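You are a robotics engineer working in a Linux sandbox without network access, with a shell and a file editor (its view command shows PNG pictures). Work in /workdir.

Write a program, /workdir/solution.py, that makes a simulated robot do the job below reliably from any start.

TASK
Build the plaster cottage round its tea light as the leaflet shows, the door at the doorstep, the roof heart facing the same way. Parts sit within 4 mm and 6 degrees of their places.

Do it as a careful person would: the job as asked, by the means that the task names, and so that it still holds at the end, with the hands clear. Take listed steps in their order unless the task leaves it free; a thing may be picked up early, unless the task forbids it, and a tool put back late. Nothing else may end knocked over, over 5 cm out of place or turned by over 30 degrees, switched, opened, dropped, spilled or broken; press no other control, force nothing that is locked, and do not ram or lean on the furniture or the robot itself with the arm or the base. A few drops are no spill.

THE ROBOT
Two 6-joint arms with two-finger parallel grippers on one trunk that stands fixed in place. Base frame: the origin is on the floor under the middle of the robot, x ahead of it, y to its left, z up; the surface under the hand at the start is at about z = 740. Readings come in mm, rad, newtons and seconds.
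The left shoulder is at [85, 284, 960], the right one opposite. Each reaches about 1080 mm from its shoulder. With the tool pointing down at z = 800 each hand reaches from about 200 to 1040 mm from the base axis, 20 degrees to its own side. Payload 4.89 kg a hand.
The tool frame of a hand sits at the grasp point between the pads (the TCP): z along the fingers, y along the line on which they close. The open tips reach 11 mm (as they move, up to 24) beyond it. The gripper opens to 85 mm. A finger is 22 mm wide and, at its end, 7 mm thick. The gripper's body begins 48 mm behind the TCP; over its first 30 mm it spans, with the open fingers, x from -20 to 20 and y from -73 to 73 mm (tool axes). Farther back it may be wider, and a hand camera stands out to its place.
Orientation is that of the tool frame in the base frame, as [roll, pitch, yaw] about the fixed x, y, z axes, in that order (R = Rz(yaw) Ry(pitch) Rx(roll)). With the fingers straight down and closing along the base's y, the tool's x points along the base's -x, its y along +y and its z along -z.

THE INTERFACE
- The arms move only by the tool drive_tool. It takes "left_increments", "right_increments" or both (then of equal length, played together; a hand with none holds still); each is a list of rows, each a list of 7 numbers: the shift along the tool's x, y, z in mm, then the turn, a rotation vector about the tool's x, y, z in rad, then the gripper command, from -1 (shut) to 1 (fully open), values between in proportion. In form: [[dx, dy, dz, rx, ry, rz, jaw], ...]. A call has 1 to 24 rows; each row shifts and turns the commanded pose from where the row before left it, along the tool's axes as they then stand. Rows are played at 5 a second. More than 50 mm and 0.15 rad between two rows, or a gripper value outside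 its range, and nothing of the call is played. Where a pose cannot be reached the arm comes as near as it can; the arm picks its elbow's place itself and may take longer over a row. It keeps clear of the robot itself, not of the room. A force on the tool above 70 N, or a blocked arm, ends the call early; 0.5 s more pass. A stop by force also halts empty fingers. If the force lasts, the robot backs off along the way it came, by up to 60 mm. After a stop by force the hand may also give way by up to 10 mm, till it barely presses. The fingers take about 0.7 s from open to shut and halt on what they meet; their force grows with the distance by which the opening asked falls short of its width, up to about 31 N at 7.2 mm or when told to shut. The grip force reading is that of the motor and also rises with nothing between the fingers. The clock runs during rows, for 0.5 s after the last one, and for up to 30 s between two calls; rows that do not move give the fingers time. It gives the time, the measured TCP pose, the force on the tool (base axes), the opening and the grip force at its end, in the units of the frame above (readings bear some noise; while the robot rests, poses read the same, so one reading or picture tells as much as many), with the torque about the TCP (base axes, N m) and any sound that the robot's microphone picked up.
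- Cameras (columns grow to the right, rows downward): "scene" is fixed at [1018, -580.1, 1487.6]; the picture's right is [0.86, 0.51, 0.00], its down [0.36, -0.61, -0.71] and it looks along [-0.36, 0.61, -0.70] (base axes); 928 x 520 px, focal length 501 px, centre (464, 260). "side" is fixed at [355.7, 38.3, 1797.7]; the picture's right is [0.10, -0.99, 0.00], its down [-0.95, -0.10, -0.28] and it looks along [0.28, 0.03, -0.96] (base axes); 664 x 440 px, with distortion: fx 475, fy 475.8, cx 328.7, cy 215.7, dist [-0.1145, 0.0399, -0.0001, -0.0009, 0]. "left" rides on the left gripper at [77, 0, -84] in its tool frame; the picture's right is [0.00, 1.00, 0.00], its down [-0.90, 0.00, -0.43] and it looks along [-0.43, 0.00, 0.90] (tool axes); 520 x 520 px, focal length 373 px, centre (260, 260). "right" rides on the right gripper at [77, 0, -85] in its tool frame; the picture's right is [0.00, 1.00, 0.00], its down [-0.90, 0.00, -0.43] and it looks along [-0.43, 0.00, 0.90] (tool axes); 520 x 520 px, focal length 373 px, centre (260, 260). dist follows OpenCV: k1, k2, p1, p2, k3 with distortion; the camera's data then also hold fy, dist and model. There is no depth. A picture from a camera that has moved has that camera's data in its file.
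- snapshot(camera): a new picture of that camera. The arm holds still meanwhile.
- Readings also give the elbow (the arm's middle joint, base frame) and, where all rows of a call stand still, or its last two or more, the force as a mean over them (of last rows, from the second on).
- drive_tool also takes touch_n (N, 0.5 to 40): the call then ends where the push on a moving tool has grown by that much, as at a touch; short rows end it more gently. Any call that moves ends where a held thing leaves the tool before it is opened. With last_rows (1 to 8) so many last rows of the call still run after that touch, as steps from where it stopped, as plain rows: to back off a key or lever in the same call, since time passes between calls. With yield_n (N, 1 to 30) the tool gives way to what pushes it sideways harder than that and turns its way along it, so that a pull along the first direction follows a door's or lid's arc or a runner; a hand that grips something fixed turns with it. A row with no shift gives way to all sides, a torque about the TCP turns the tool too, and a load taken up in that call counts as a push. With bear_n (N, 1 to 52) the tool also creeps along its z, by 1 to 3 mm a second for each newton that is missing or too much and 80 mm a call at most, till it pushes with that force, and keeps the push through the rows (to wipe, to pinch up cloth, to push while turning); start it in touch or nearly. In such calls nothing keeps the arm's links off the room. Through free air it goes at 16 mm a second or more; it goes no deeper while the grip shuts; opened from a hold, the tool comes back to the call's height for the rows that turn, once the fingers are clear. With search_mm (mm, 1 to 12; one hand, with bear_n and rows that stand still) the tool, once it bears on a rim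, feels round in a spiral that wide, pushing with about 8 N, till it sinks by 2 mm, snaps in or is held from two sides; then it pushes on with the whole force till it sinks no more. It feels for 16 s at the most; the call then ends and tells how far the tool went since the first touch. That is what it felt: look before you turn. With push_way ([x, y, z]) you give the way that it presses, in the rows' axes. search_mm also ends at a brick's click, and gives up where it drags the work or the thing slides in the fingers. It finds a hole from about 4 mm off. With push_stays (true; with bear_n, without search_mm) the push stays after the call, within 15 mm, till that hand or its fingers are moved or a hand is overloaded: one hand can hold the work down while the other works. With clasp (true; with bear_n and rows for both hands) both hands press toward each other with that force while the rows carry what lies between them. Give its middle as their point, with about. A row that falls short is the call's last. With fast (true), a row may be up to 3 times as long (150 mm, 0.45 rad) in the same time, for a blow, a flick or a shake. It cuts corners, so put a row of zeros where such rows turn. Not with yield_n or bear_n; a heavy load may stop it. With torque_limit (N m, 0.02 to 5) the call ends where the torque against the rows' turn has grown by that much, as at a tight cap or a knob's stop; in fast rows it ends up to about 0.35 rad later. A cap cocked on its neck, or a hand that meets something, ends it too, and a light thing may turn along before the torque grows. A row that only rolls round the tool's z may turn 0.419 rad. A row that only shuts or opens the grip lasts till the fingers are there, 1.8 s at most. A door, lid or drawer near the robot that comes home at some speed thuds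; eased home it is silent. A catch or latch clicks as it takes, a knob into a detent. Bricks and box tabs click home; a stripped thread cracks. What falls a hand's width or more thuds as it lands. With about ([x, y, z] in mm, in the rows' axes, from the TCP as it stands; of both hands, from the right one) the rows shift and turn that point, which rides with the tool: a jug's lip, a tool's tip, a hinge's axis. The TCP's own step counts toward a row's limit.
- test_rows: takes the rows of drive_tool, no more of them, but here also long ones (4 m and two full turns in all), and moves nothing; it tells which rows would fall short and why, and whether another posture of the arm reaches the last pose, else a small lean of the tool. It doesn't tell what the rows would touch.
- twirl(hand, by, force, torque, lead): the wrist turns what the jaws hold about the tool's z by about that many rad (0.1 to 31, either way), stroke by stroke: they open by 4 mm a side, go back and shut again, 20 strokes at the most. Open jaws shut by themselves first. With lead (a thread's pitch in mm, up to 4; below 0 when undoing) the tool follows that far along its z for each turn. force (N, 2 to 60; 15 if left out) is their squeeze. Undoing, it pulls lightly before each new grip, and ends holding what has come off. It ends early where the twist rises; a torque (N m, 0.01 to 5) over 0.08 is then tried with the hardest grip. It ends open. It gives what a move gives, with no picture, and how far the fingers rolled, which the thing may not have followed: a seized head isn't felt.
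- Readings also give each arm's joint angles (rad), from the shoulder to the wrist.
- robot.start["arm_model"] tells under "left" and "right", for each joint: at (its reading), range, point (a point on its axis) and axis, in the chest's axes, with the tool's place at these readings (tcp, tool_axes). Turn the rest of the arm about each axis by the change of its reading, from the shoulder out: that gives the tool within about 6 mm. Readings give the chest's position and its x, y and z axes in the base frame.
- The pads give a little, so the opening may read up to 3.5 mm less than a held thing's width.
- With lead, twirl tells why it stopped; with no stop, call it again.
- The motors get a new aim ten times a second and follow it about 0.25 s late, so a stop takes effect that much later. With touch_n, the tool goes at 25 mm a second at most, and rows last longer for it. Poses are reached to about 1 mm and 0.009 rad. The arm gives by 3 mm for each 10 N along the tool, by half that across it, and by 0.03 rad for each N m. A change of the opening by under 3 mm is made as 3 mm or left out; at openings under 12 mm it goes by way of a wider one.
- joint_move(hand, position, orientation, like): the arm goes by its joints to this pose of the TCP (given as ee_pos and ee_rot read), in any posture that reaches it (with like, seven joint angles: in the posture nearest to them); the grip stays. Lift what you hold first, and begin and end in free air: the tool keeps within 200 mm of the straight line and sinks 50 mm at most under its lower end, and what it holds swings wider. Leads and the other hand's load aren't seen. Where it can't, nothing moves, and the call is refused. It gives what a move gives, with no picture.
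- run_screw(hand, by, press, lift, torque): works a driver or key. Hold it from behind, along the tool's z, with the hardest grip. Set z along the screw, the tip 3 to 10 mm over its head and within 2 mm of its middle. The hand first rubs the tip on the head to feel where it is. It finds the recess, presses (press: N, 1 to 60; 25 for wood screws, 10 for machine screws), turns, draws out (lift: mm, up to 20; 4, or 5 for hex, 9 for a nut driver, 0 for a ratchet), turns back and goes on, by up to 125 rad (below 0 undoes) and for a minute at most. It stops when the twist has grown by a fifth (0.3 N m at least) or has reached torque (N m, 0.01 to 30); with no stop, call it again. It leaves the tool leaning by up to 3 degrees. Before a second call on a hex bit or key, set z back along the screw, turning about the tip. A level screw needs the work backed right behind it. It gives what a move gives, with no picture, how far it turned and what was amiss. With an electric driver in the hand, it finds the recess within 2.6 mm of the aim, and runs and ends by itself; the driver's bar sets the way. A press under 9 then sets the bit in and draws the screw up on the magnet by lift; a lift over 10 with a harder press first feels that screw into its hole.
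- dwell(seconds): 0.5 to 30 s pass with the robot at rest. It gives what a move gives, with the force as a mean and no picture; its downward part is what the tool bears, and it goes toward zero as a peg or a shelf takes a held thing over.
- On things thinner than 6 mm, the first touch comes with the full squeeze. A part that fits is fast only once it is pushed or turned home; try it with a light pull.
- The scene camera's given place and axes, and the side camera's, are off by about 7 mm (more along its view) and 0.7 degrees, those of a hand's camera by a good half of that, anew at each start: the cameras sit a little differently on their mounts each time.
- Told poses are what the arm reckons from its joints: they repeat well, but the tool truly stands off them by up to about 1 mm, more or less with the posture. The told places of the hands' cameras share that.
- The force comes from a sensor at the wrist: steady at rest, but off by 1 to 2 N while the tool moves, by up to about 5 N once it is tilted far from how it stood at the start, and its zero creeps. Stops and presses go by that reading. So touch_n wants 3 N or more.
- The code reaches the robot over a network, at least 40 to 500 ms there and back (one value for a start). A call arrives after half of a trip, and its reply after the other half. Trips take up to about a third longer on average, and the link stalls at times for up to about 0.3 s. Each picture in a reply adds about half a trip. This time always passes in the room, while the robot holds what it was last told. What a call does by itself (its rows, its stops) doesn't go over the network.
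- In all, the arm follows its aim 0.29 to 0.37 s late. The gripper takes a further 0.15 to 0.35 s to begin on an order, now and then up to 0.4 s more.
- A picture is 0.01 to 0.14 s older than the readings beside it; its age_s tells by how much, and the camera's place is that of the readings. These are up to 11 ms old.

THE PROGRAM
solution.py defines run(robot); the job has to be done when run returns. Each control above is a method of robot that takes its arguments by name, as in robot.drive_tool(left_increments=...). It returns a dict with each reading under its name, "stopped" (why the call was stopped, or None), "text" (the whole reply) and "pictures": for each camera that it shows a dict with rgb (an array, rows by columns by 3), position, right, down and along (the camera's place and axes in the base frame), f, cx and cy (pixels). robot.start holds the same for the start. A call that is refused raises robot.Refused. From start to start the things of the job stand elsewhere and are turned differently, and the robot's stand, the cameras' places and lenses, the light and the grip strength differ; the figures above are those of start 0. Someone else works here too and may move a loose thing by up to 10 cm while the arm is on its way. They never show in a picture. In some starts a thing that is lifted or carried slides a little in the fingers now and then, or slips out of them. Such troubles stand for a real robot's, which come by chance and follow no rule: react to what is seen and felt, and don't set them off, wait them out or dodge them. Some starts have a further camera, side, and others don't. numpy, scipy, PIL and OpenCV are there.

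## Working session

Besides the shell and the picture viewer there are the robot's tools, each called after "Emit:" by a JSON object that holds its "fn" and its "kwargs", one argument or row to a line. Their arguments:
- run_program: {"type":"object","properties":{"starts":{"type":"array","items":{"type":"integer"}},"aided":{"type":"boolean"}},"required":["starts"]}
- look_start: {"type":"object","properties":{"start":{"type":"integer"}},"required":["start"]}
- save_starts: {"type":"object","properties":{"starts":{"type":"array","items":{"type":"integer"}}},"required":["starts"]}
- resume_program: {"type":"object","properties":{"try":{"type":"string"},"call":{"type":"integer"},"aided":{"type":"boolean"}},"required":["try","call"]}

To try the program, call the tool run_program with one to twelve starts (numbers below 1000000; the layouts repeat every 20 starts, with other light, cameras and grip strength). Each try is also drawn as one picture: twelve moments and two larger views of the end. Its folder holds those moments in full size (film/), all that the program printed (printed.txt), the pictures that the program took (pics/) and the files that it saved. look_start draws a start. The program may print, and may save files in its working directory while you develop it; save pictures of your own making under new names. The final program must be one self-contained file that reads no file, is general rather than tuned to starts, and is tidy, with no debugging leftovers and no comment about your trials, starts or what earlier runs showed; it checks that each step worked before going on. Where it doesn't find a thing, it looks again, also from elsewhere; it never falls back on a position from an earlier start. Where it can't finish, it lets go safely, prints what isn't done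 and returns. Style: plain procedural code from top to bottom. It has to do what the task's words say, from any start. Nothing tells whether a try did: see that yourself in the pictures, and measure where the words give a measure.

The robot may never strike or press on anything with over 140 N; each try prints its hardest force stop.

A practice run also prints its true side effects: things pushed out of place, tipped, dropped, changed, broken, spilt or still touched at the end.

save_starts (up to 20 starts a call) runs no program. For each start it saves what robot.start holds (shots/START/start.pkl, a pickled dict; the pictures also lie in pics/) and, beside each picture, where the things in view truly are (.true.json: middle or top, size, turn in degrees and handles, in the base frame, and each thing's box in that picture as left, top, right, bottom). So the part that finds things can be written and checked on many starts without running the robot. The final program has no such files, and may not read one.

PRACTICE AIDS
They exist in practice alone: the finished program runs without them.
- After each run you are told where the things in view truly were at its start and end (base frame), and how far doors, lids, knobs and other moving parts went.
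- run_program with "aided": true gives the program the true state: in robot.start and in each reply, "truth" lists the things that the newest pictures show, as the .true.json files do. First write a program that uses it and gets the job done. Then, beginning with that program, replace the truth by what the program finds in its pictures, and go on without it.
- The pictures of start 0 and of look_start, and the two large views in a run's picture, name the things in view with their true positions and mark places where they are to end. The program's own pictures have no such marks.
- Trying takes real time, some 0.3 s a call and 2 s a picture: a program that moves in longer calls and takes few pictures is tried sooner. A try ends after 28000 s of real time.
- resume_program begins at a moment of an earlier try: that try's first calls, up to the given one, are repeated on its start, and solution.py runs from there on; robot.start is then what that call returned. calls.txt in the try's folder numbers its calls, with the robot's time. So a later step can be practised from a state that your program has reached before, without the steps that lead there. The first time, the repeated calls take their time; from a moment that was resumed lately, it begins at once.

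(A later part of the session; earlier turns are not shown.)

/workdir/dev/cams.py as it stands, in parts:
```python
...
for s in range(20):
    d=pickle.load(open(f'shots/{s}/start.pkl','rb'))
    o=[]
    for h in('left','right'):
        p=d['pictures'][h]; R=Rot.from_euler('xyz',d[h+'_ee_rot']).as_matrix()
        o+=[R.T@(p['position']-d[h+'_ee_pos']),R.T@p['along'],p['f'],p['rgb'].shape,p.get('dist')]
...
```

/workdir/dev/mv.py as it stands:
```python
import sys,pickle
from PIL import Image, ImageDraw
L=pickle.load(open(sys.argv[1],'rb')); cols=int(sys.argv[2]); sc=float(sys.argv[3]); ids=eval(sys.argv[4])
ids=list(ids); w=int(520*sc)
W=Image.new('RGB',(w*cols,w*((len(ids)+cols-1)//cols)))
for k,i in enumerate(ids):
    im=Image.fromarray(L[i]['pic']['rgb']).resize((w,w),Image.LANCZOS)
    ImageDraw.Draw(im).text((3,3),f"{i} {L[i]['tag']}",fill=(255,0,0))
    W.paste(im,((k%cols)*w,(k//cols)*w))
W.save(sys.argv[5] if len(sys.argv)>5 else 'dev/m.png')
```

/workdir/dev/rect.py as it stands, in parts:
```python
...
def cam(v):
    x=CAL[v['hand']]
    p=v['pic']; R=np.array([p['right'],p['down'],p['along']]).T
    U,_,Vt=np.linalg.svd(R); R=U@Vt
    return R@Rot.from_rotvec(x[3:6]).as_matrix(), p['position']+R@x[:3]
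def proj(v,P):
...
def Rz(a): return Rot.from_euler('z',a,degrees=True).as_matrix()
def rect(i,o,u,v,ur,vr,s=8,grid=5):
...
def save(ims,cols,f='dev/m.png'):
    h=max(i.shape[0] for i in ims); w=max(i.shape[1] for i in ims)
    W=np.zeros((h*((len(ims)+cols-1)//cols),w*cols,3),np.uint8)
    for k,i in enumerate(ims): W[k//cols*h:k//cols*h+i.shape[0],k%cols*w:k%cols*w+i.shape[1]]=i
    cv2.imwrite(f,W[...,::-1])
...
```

View /workdir/dev/m.png

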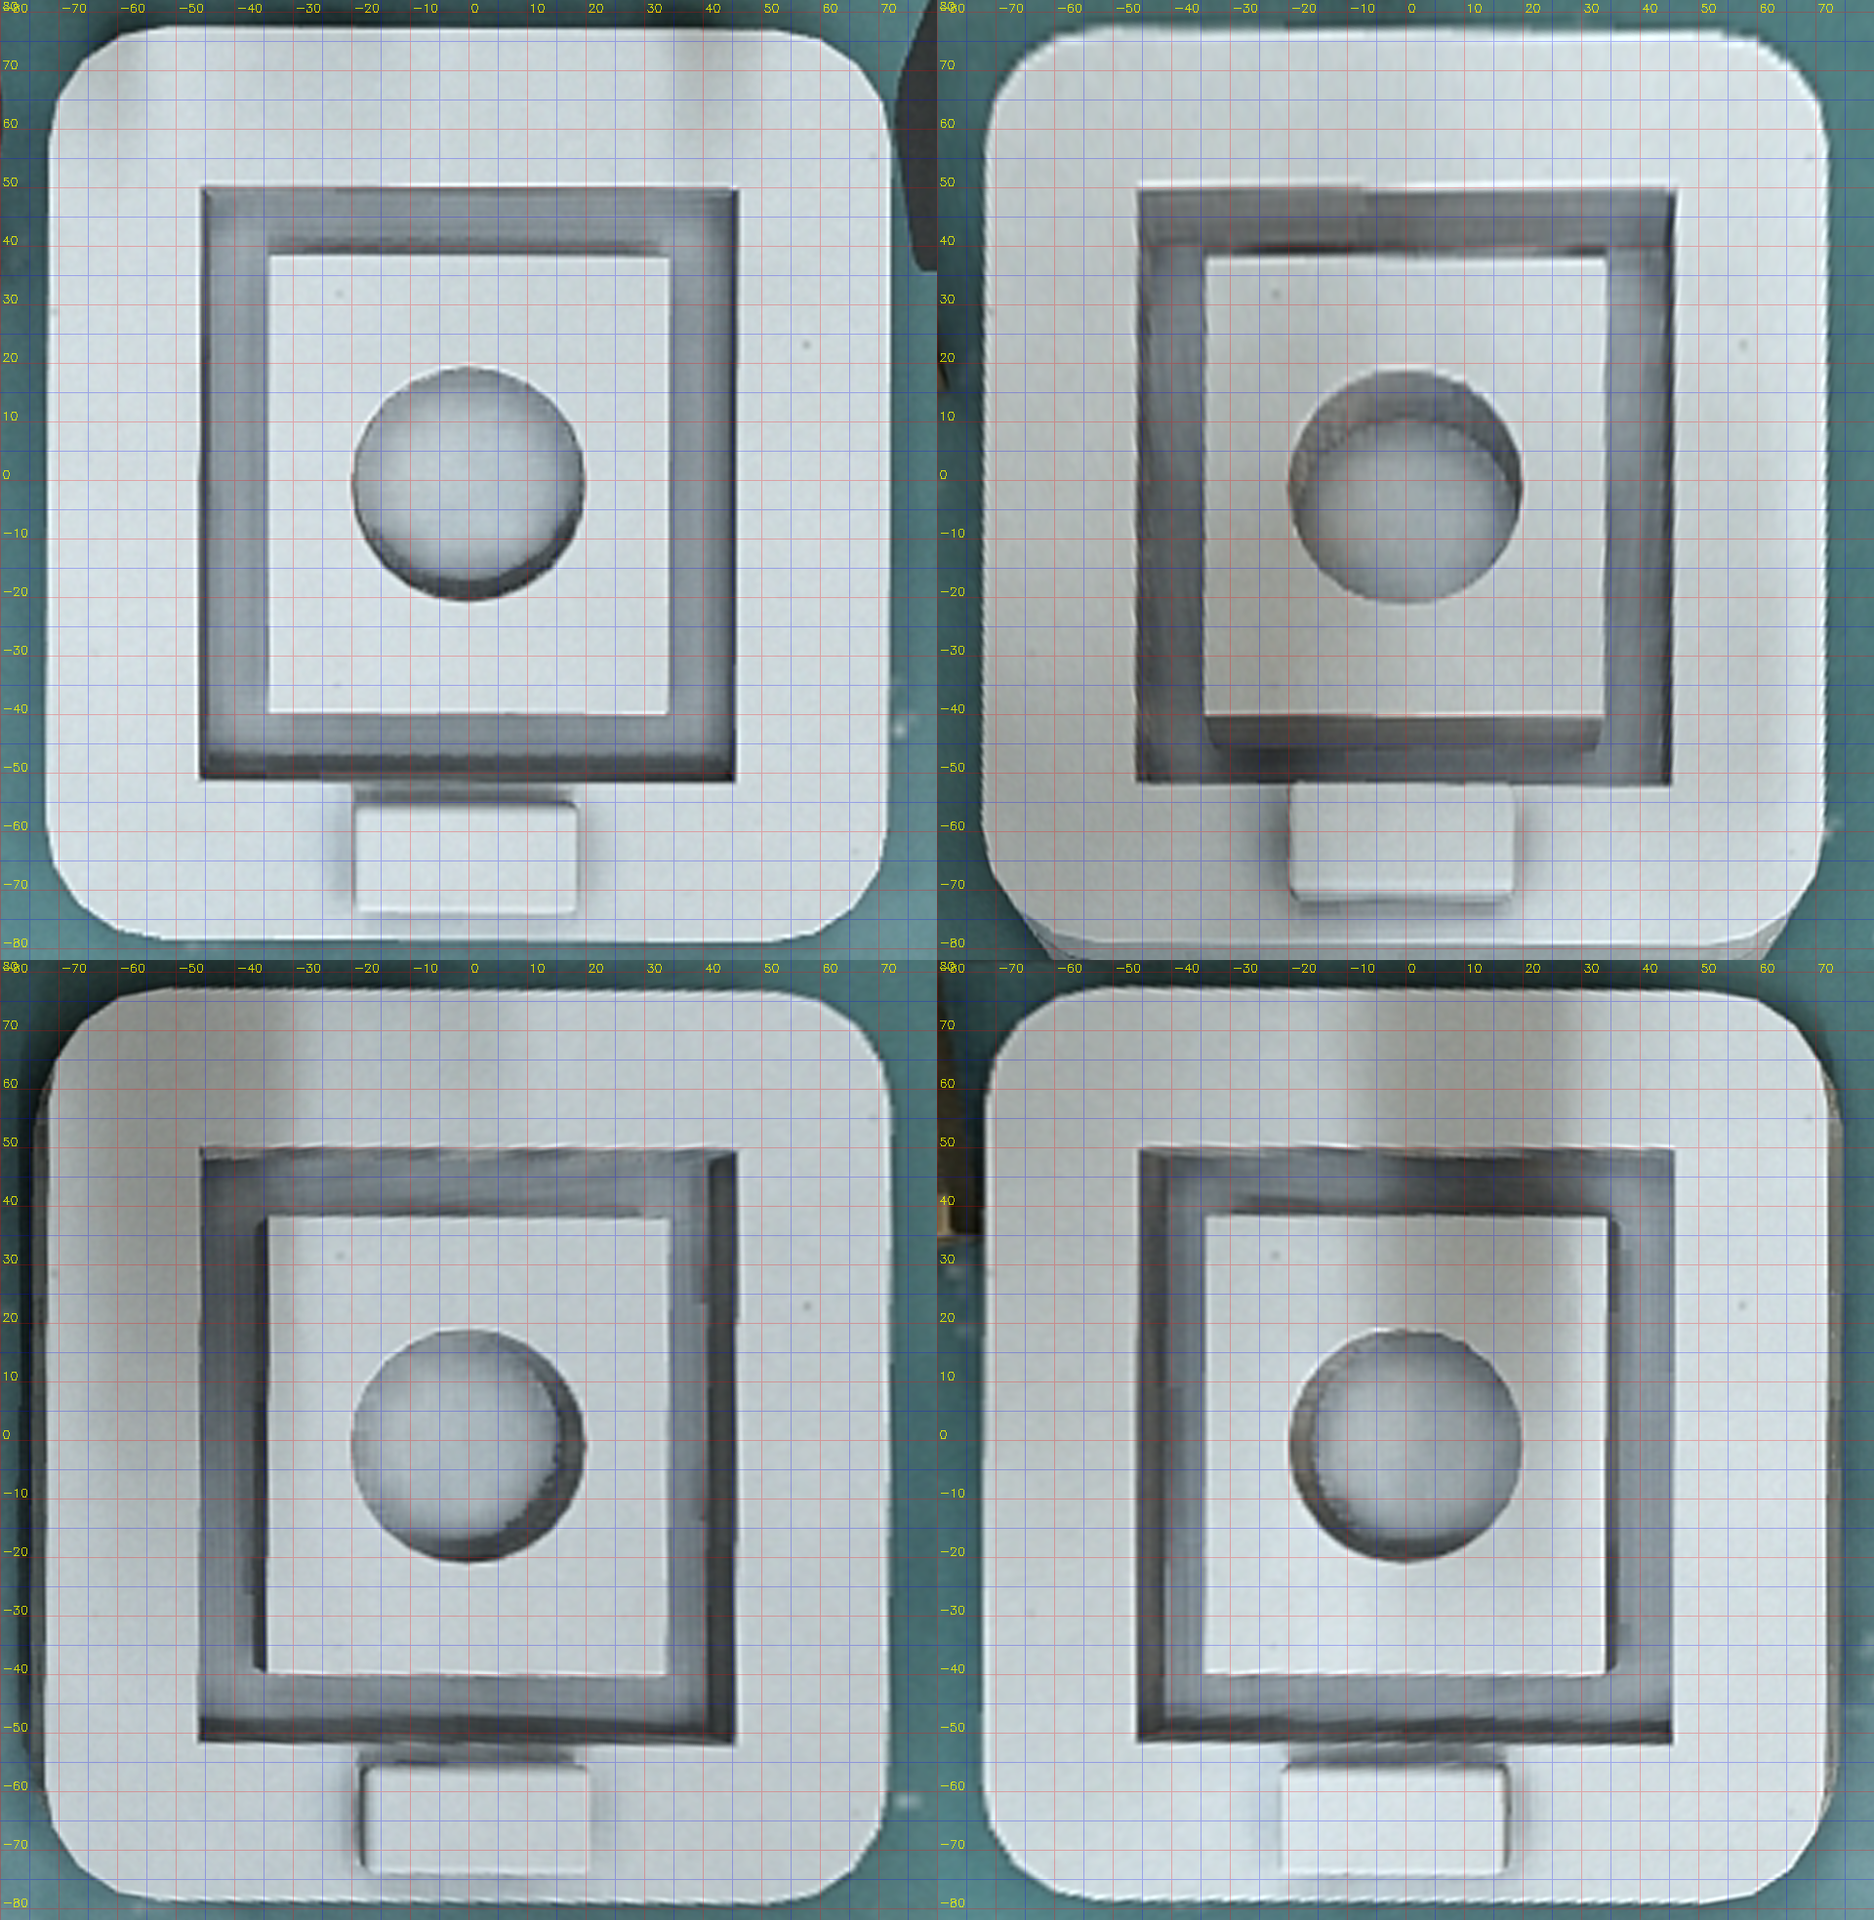

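View /workdir/dev/m2.png

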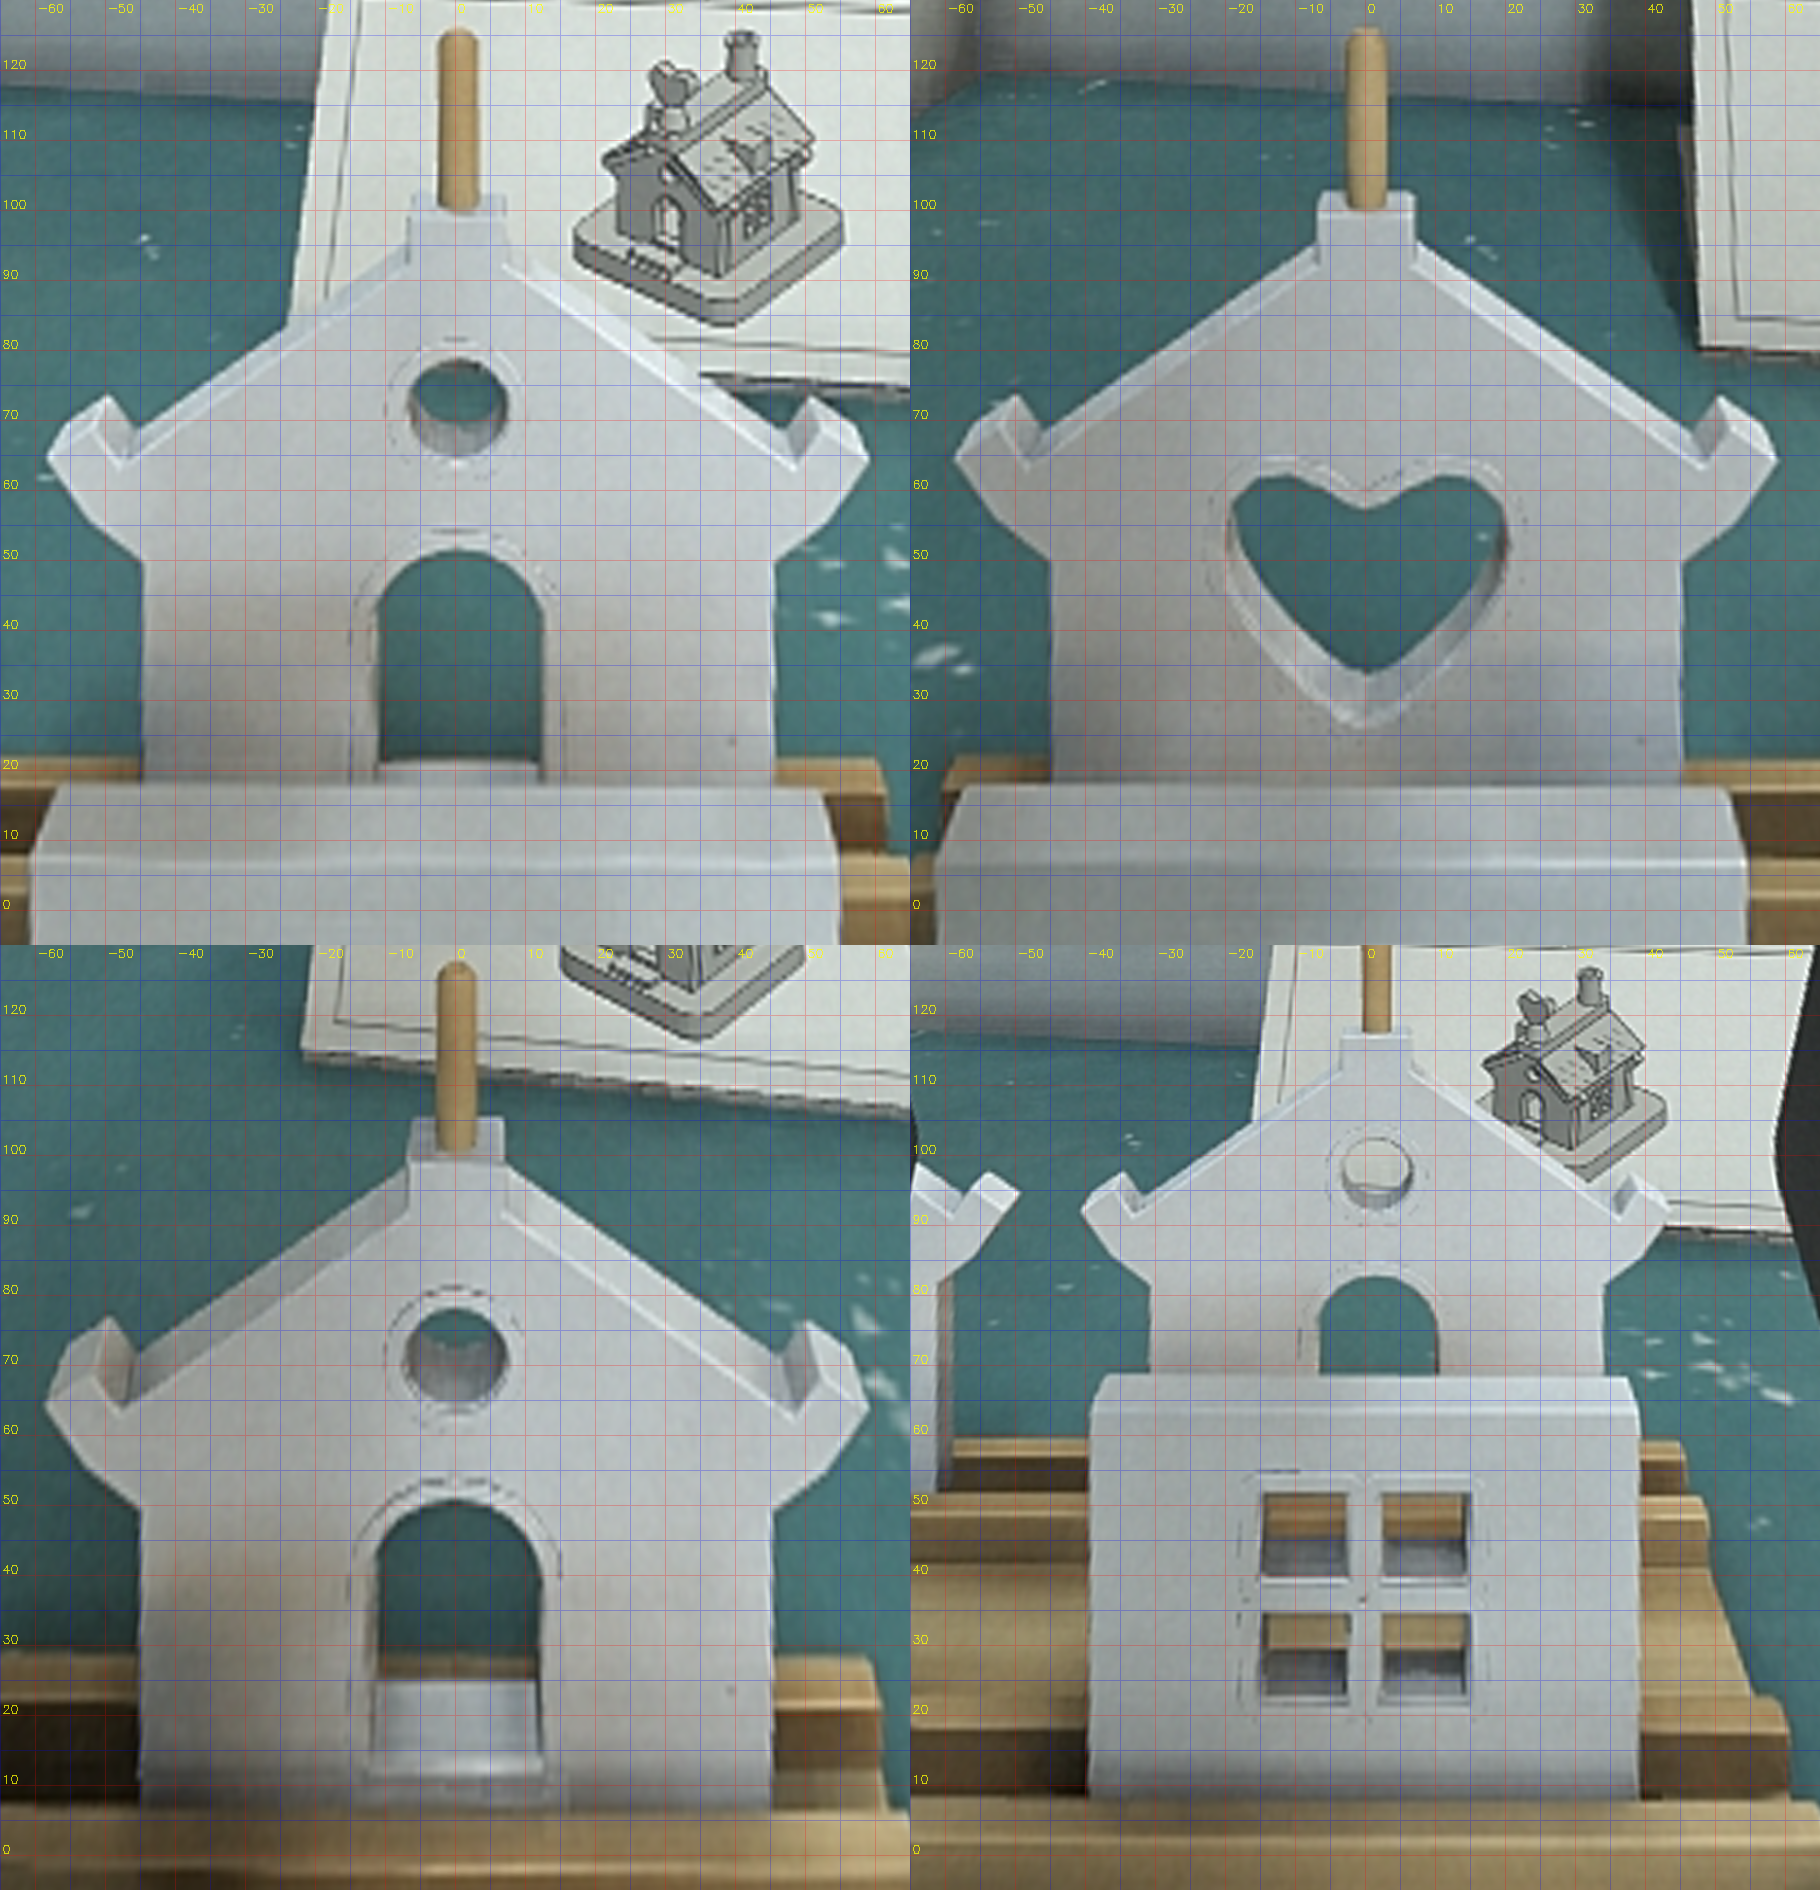

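```bash
cd /workdir; cat > dev/r1.py <<'E'
exec(open('dev/rect.py').read())
R=Rz(8); o=np.array([526,-85,740.])
ims=[rect(35,o+8*Z,R[:,1],-R[:,0],(-65,65),(-30,30),7),rect(35,o+28*Z,R[:,1],-R[:,0],(-65,65),(-30,30),7),
 rect(40,o-10*R[:,1],R[:,0],Z,(-32,32),(-5,35),12),rect(40,o-62*R[:,1],R[:,0],Z,(-32,32),(-5,35),12)]
R=Rz(-101); o=np.array([664,-213,740.])
ims+=[rect(43,o+13*Z,R[:,1],-R[:,0],(-65,65),(-30,30),7),rect(48,o+13*Z,R[:,1],-R[:,0],(-65,65),(-30,30),7)]
R=Rz(-80); o=np.array([612,318,740.])
ims+=[rect(17,o+18*Z,R[:,0],R[:,1],(-135,0),(-60,60),6.5,5),rect(15,o+18*Z,R[:,0],R[:,1],(0,135),(-60,60),6.5)]
save(ims[:6],2); save(ims[6:],2,'dev/m3.png')
R=Rz(-22); o=np.array([721,-146,740.])
ims=[rect(56,o-5.5*R[:,1],R[:,0],Z,(-25,25),(-8,55),12),rect(56,o,R[:,0],Z,(-25,25),(-8,55),12),rect(51,o+45*Z,R[:,0],R[:,1],(-25,25),(-25,25),12)]
R=Rz(-90)
ims+=[rect(61,[668,101,740],R[:,0],Z,(-25,25),(-12,45),12),rect(68,[896,-160,740],R[:,0],Z,(-25,25),(-15,45),12),rect(59,[668,101,772],R[:,0],R[:,1],(-25,25),(-25,25),12)]
save(ims,3,'dev/m2.png')
E
python3 dev/r1.py
```

```text
(no output)
```

View /workdir/dev/m.png

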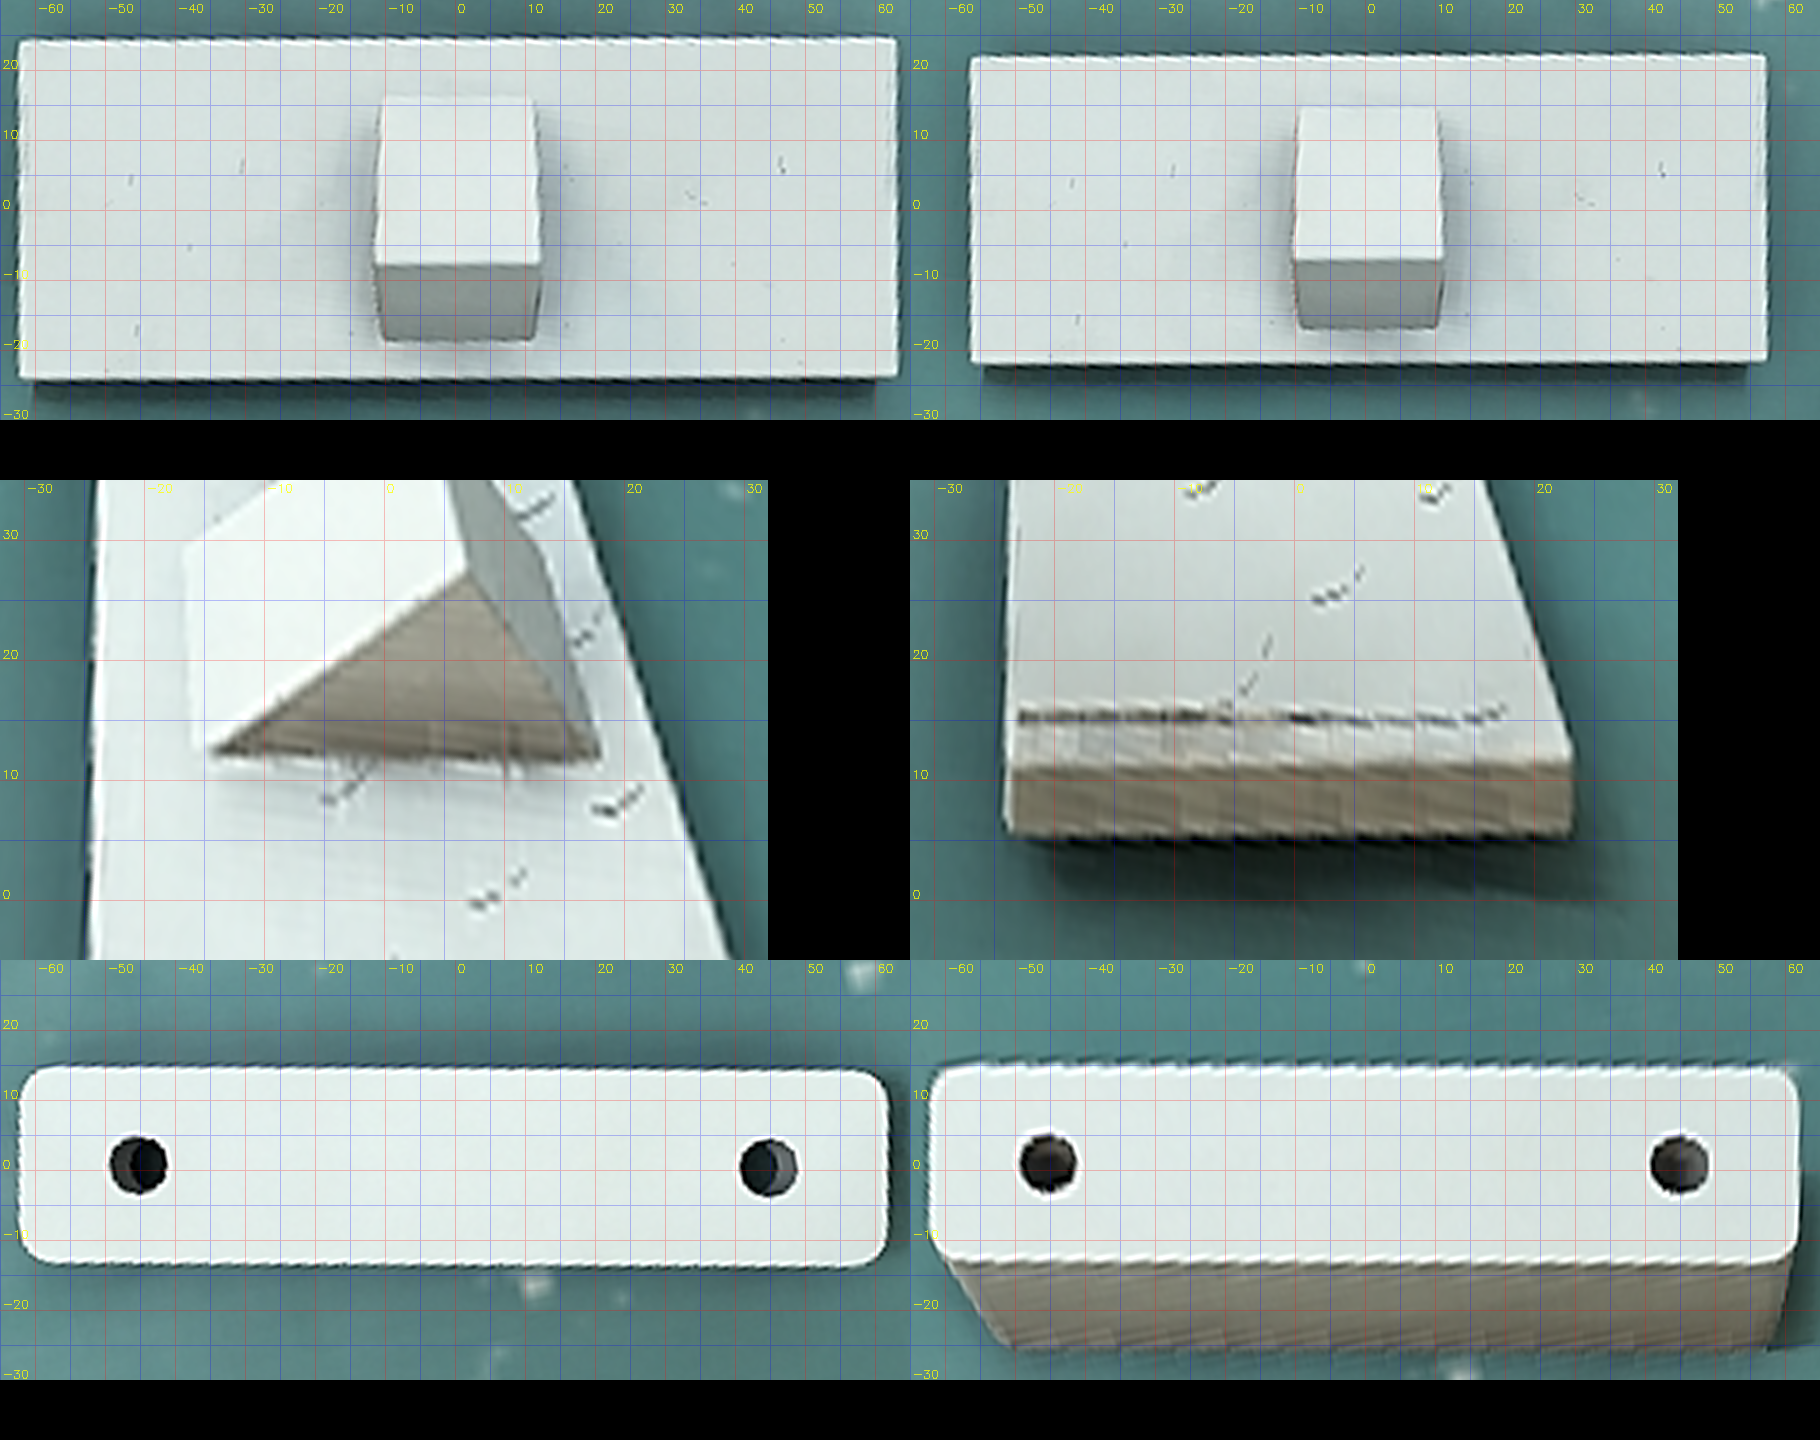

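View /workdir/dev/m2.png

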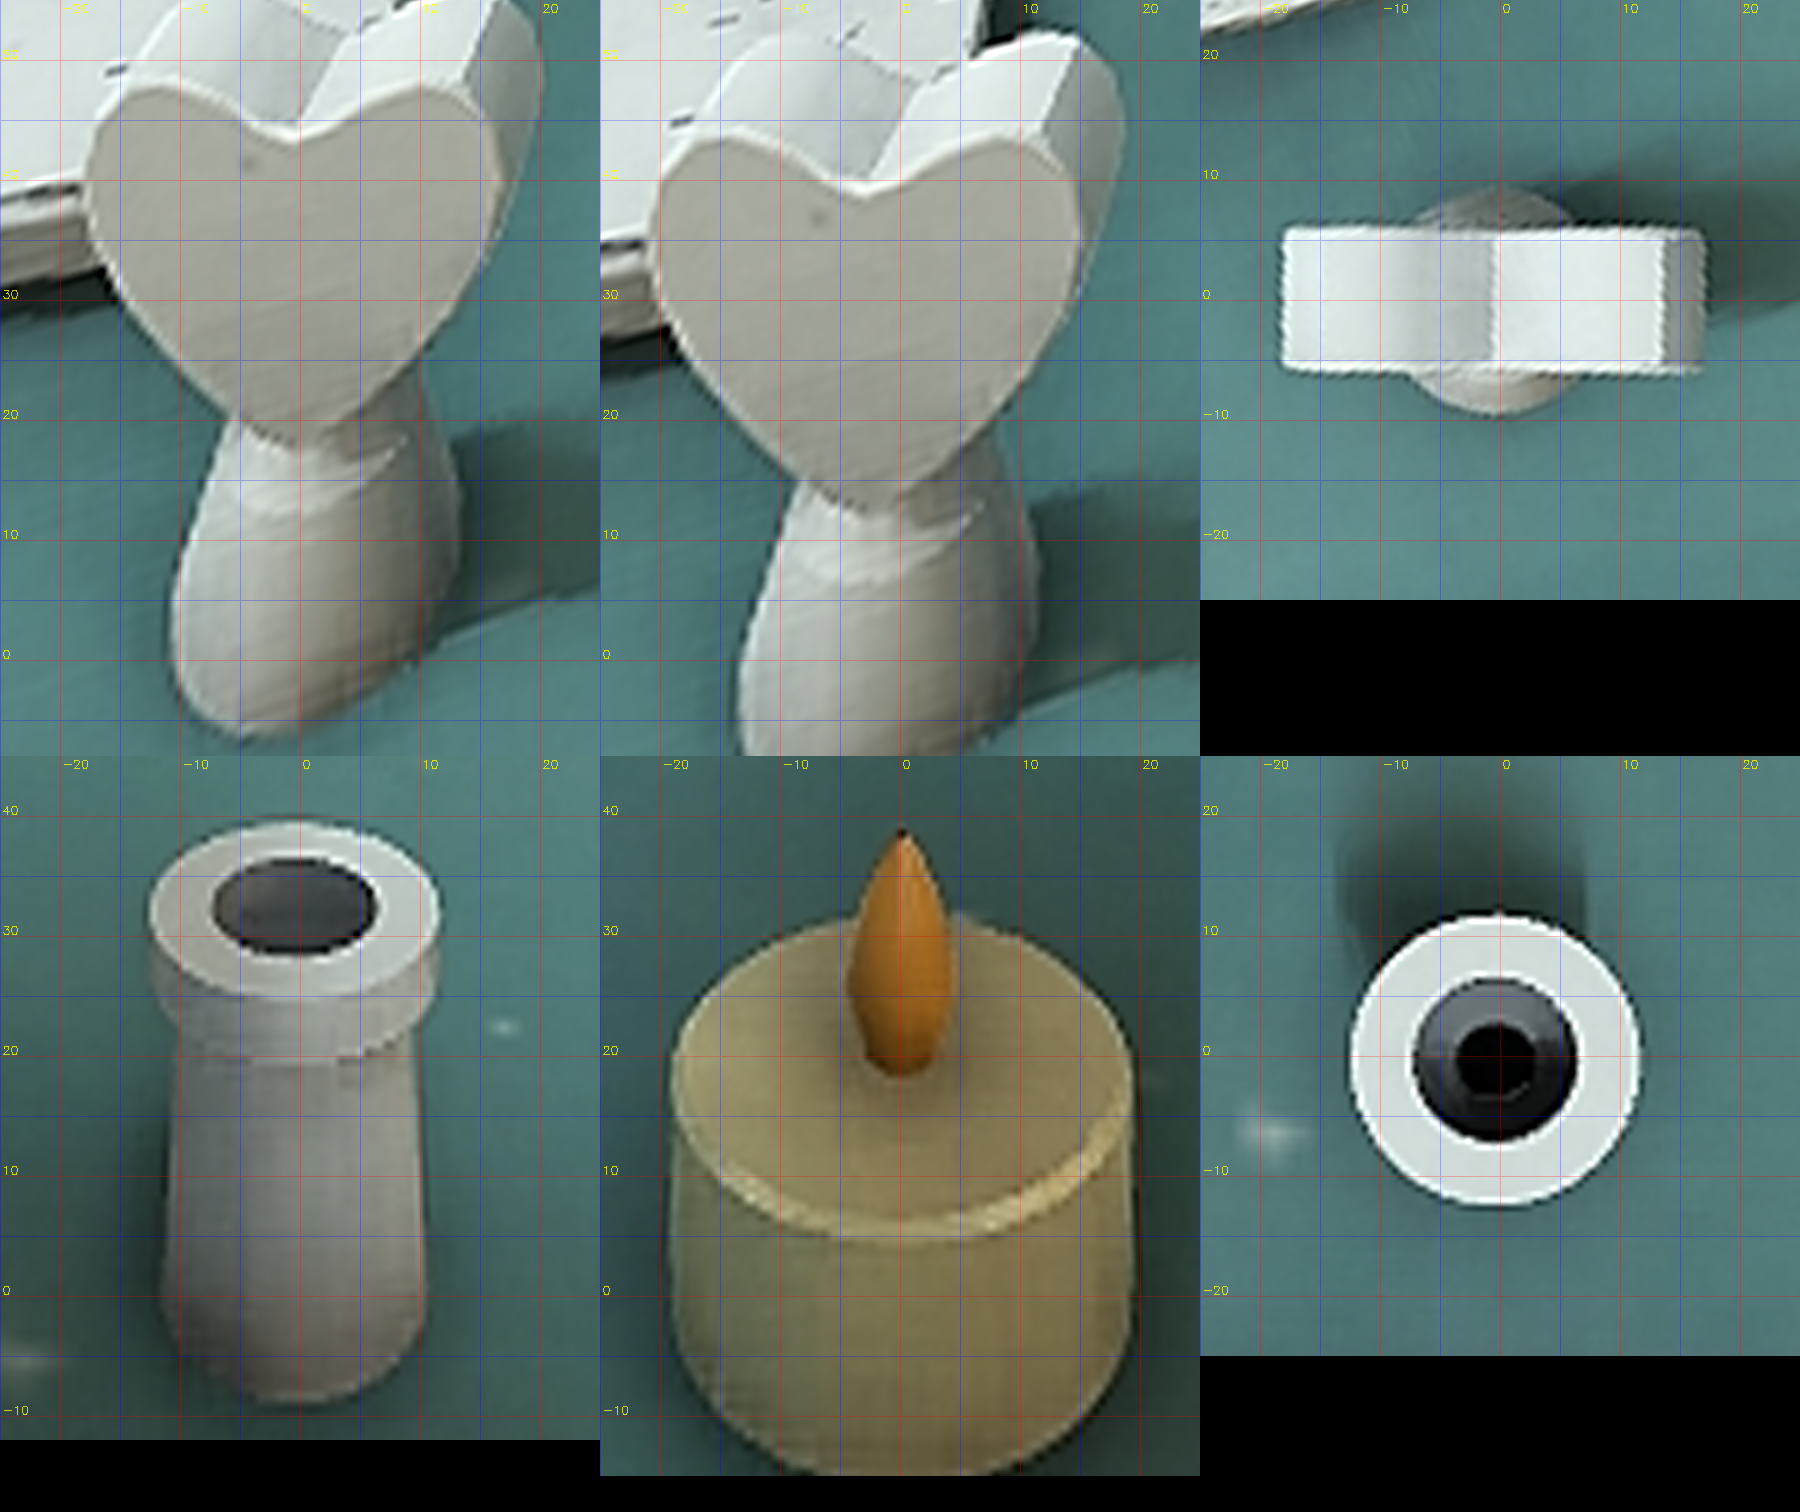

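View /workdir/dev/m3.png

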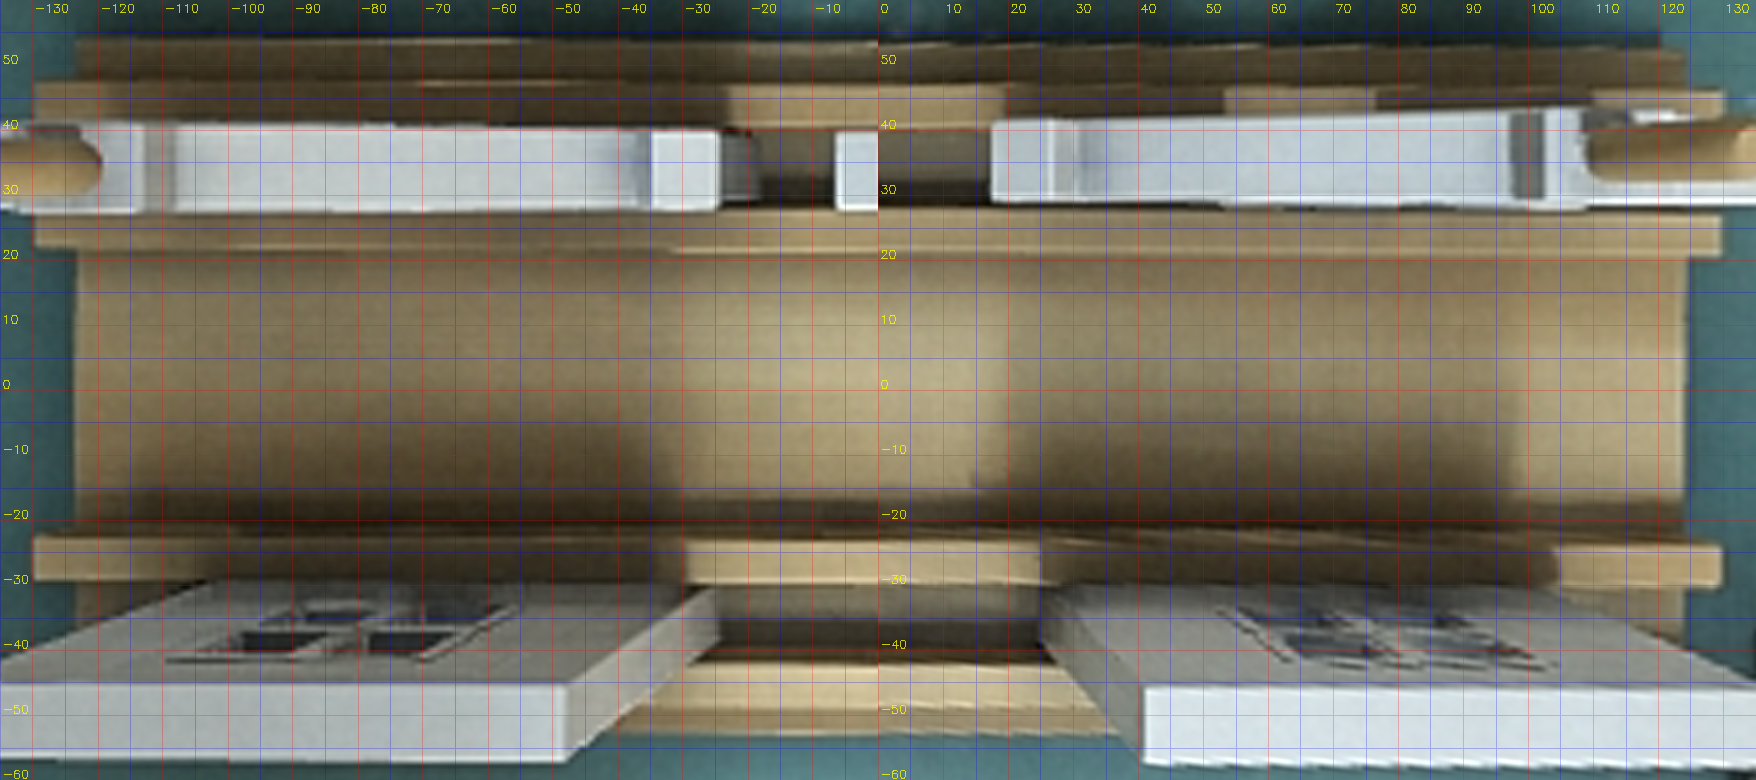

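```bash
cd /workdir; python3 dev/mv.py runs/003_start7/views.pkl 3 1.2 "range(75,86,2)"; cat > dev/r2.py <<'E'
import pickle,numpy as np,cv2
exec(open('dev/rect.py').read())
ims=[]
for s,cn,h in [(1,'scene','right'),(2,'scene','right'),(17,'side','right'),(3,'scene','right')]:
    d=pickle.load(open(f'shots/{s}/start.pkl','rb')); p=d['pictures'][cn]
    R=Rot.from_euler('xyz',d[h+'_ee_rot']).as_matrix(); t=np.array(d[h+'_ee_pos'])
    def pj(P):
        q=(P@R.T+t-p['position'])@np.array([p['right'],p['down'],p['along']]).T
        u=q[...,:2]/q[...,2:]
        if 'dist' in p:
            r2=(u**2).sum(-1,keepdims=True); u=u*(1+p['dist'][0]*r2+p['dist'][1]*r2**2)
        return u*p['f']+[p['cx']-.5,p['cy']-.5]
    c=R.T@(p['position']-t); print(c)
    sc=2.6
    a,b=np.meshgrid(np.arange(-160,160,1/sc),np.arange(-300,40,1/sc))
    ax=np.array([1,0,0.]) if abs(c[1])>abs(c[0]) else np.array([0,1,0.])
    uv=pj(a[...,None]*ax+b[...,None]*Z).astype(np.float32)
    im=cv2.remap(p['rgb'],uv[...,0],uv[...,1],cv2.INTER_CUBIC); im=(255*(im/255.)**0.6).astype(np.uint8)
    for g in range(-160,160,20): cv2.line(im,(int((g+160)*sc),0),(int((g+160)*sc),2000),(255,0,0),1); cv2.putText(im,str(g),(int((g+160)*sc),10),0,.4,(255,255,0))
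    for g in range(-300,40,20): cv2.line(im,(0,int((g+300)*sc)),(2000,int((g+300)*sc)),(255,0,0),1); cv2.putText(im,str(g),(0,int((g+300)*sc)),0,.4,(255,255,0))
    ims.append(im)
save(ims,2,'dev/m2.png')
E
python3 dev/r2.py
```

```text
[ 255.42 -372.03 -309.18]
[-234.88 -364.8  -448.08]
[ 672.96 -776.59 -154.94]
[-350.28 -472.17 -428.31]
```

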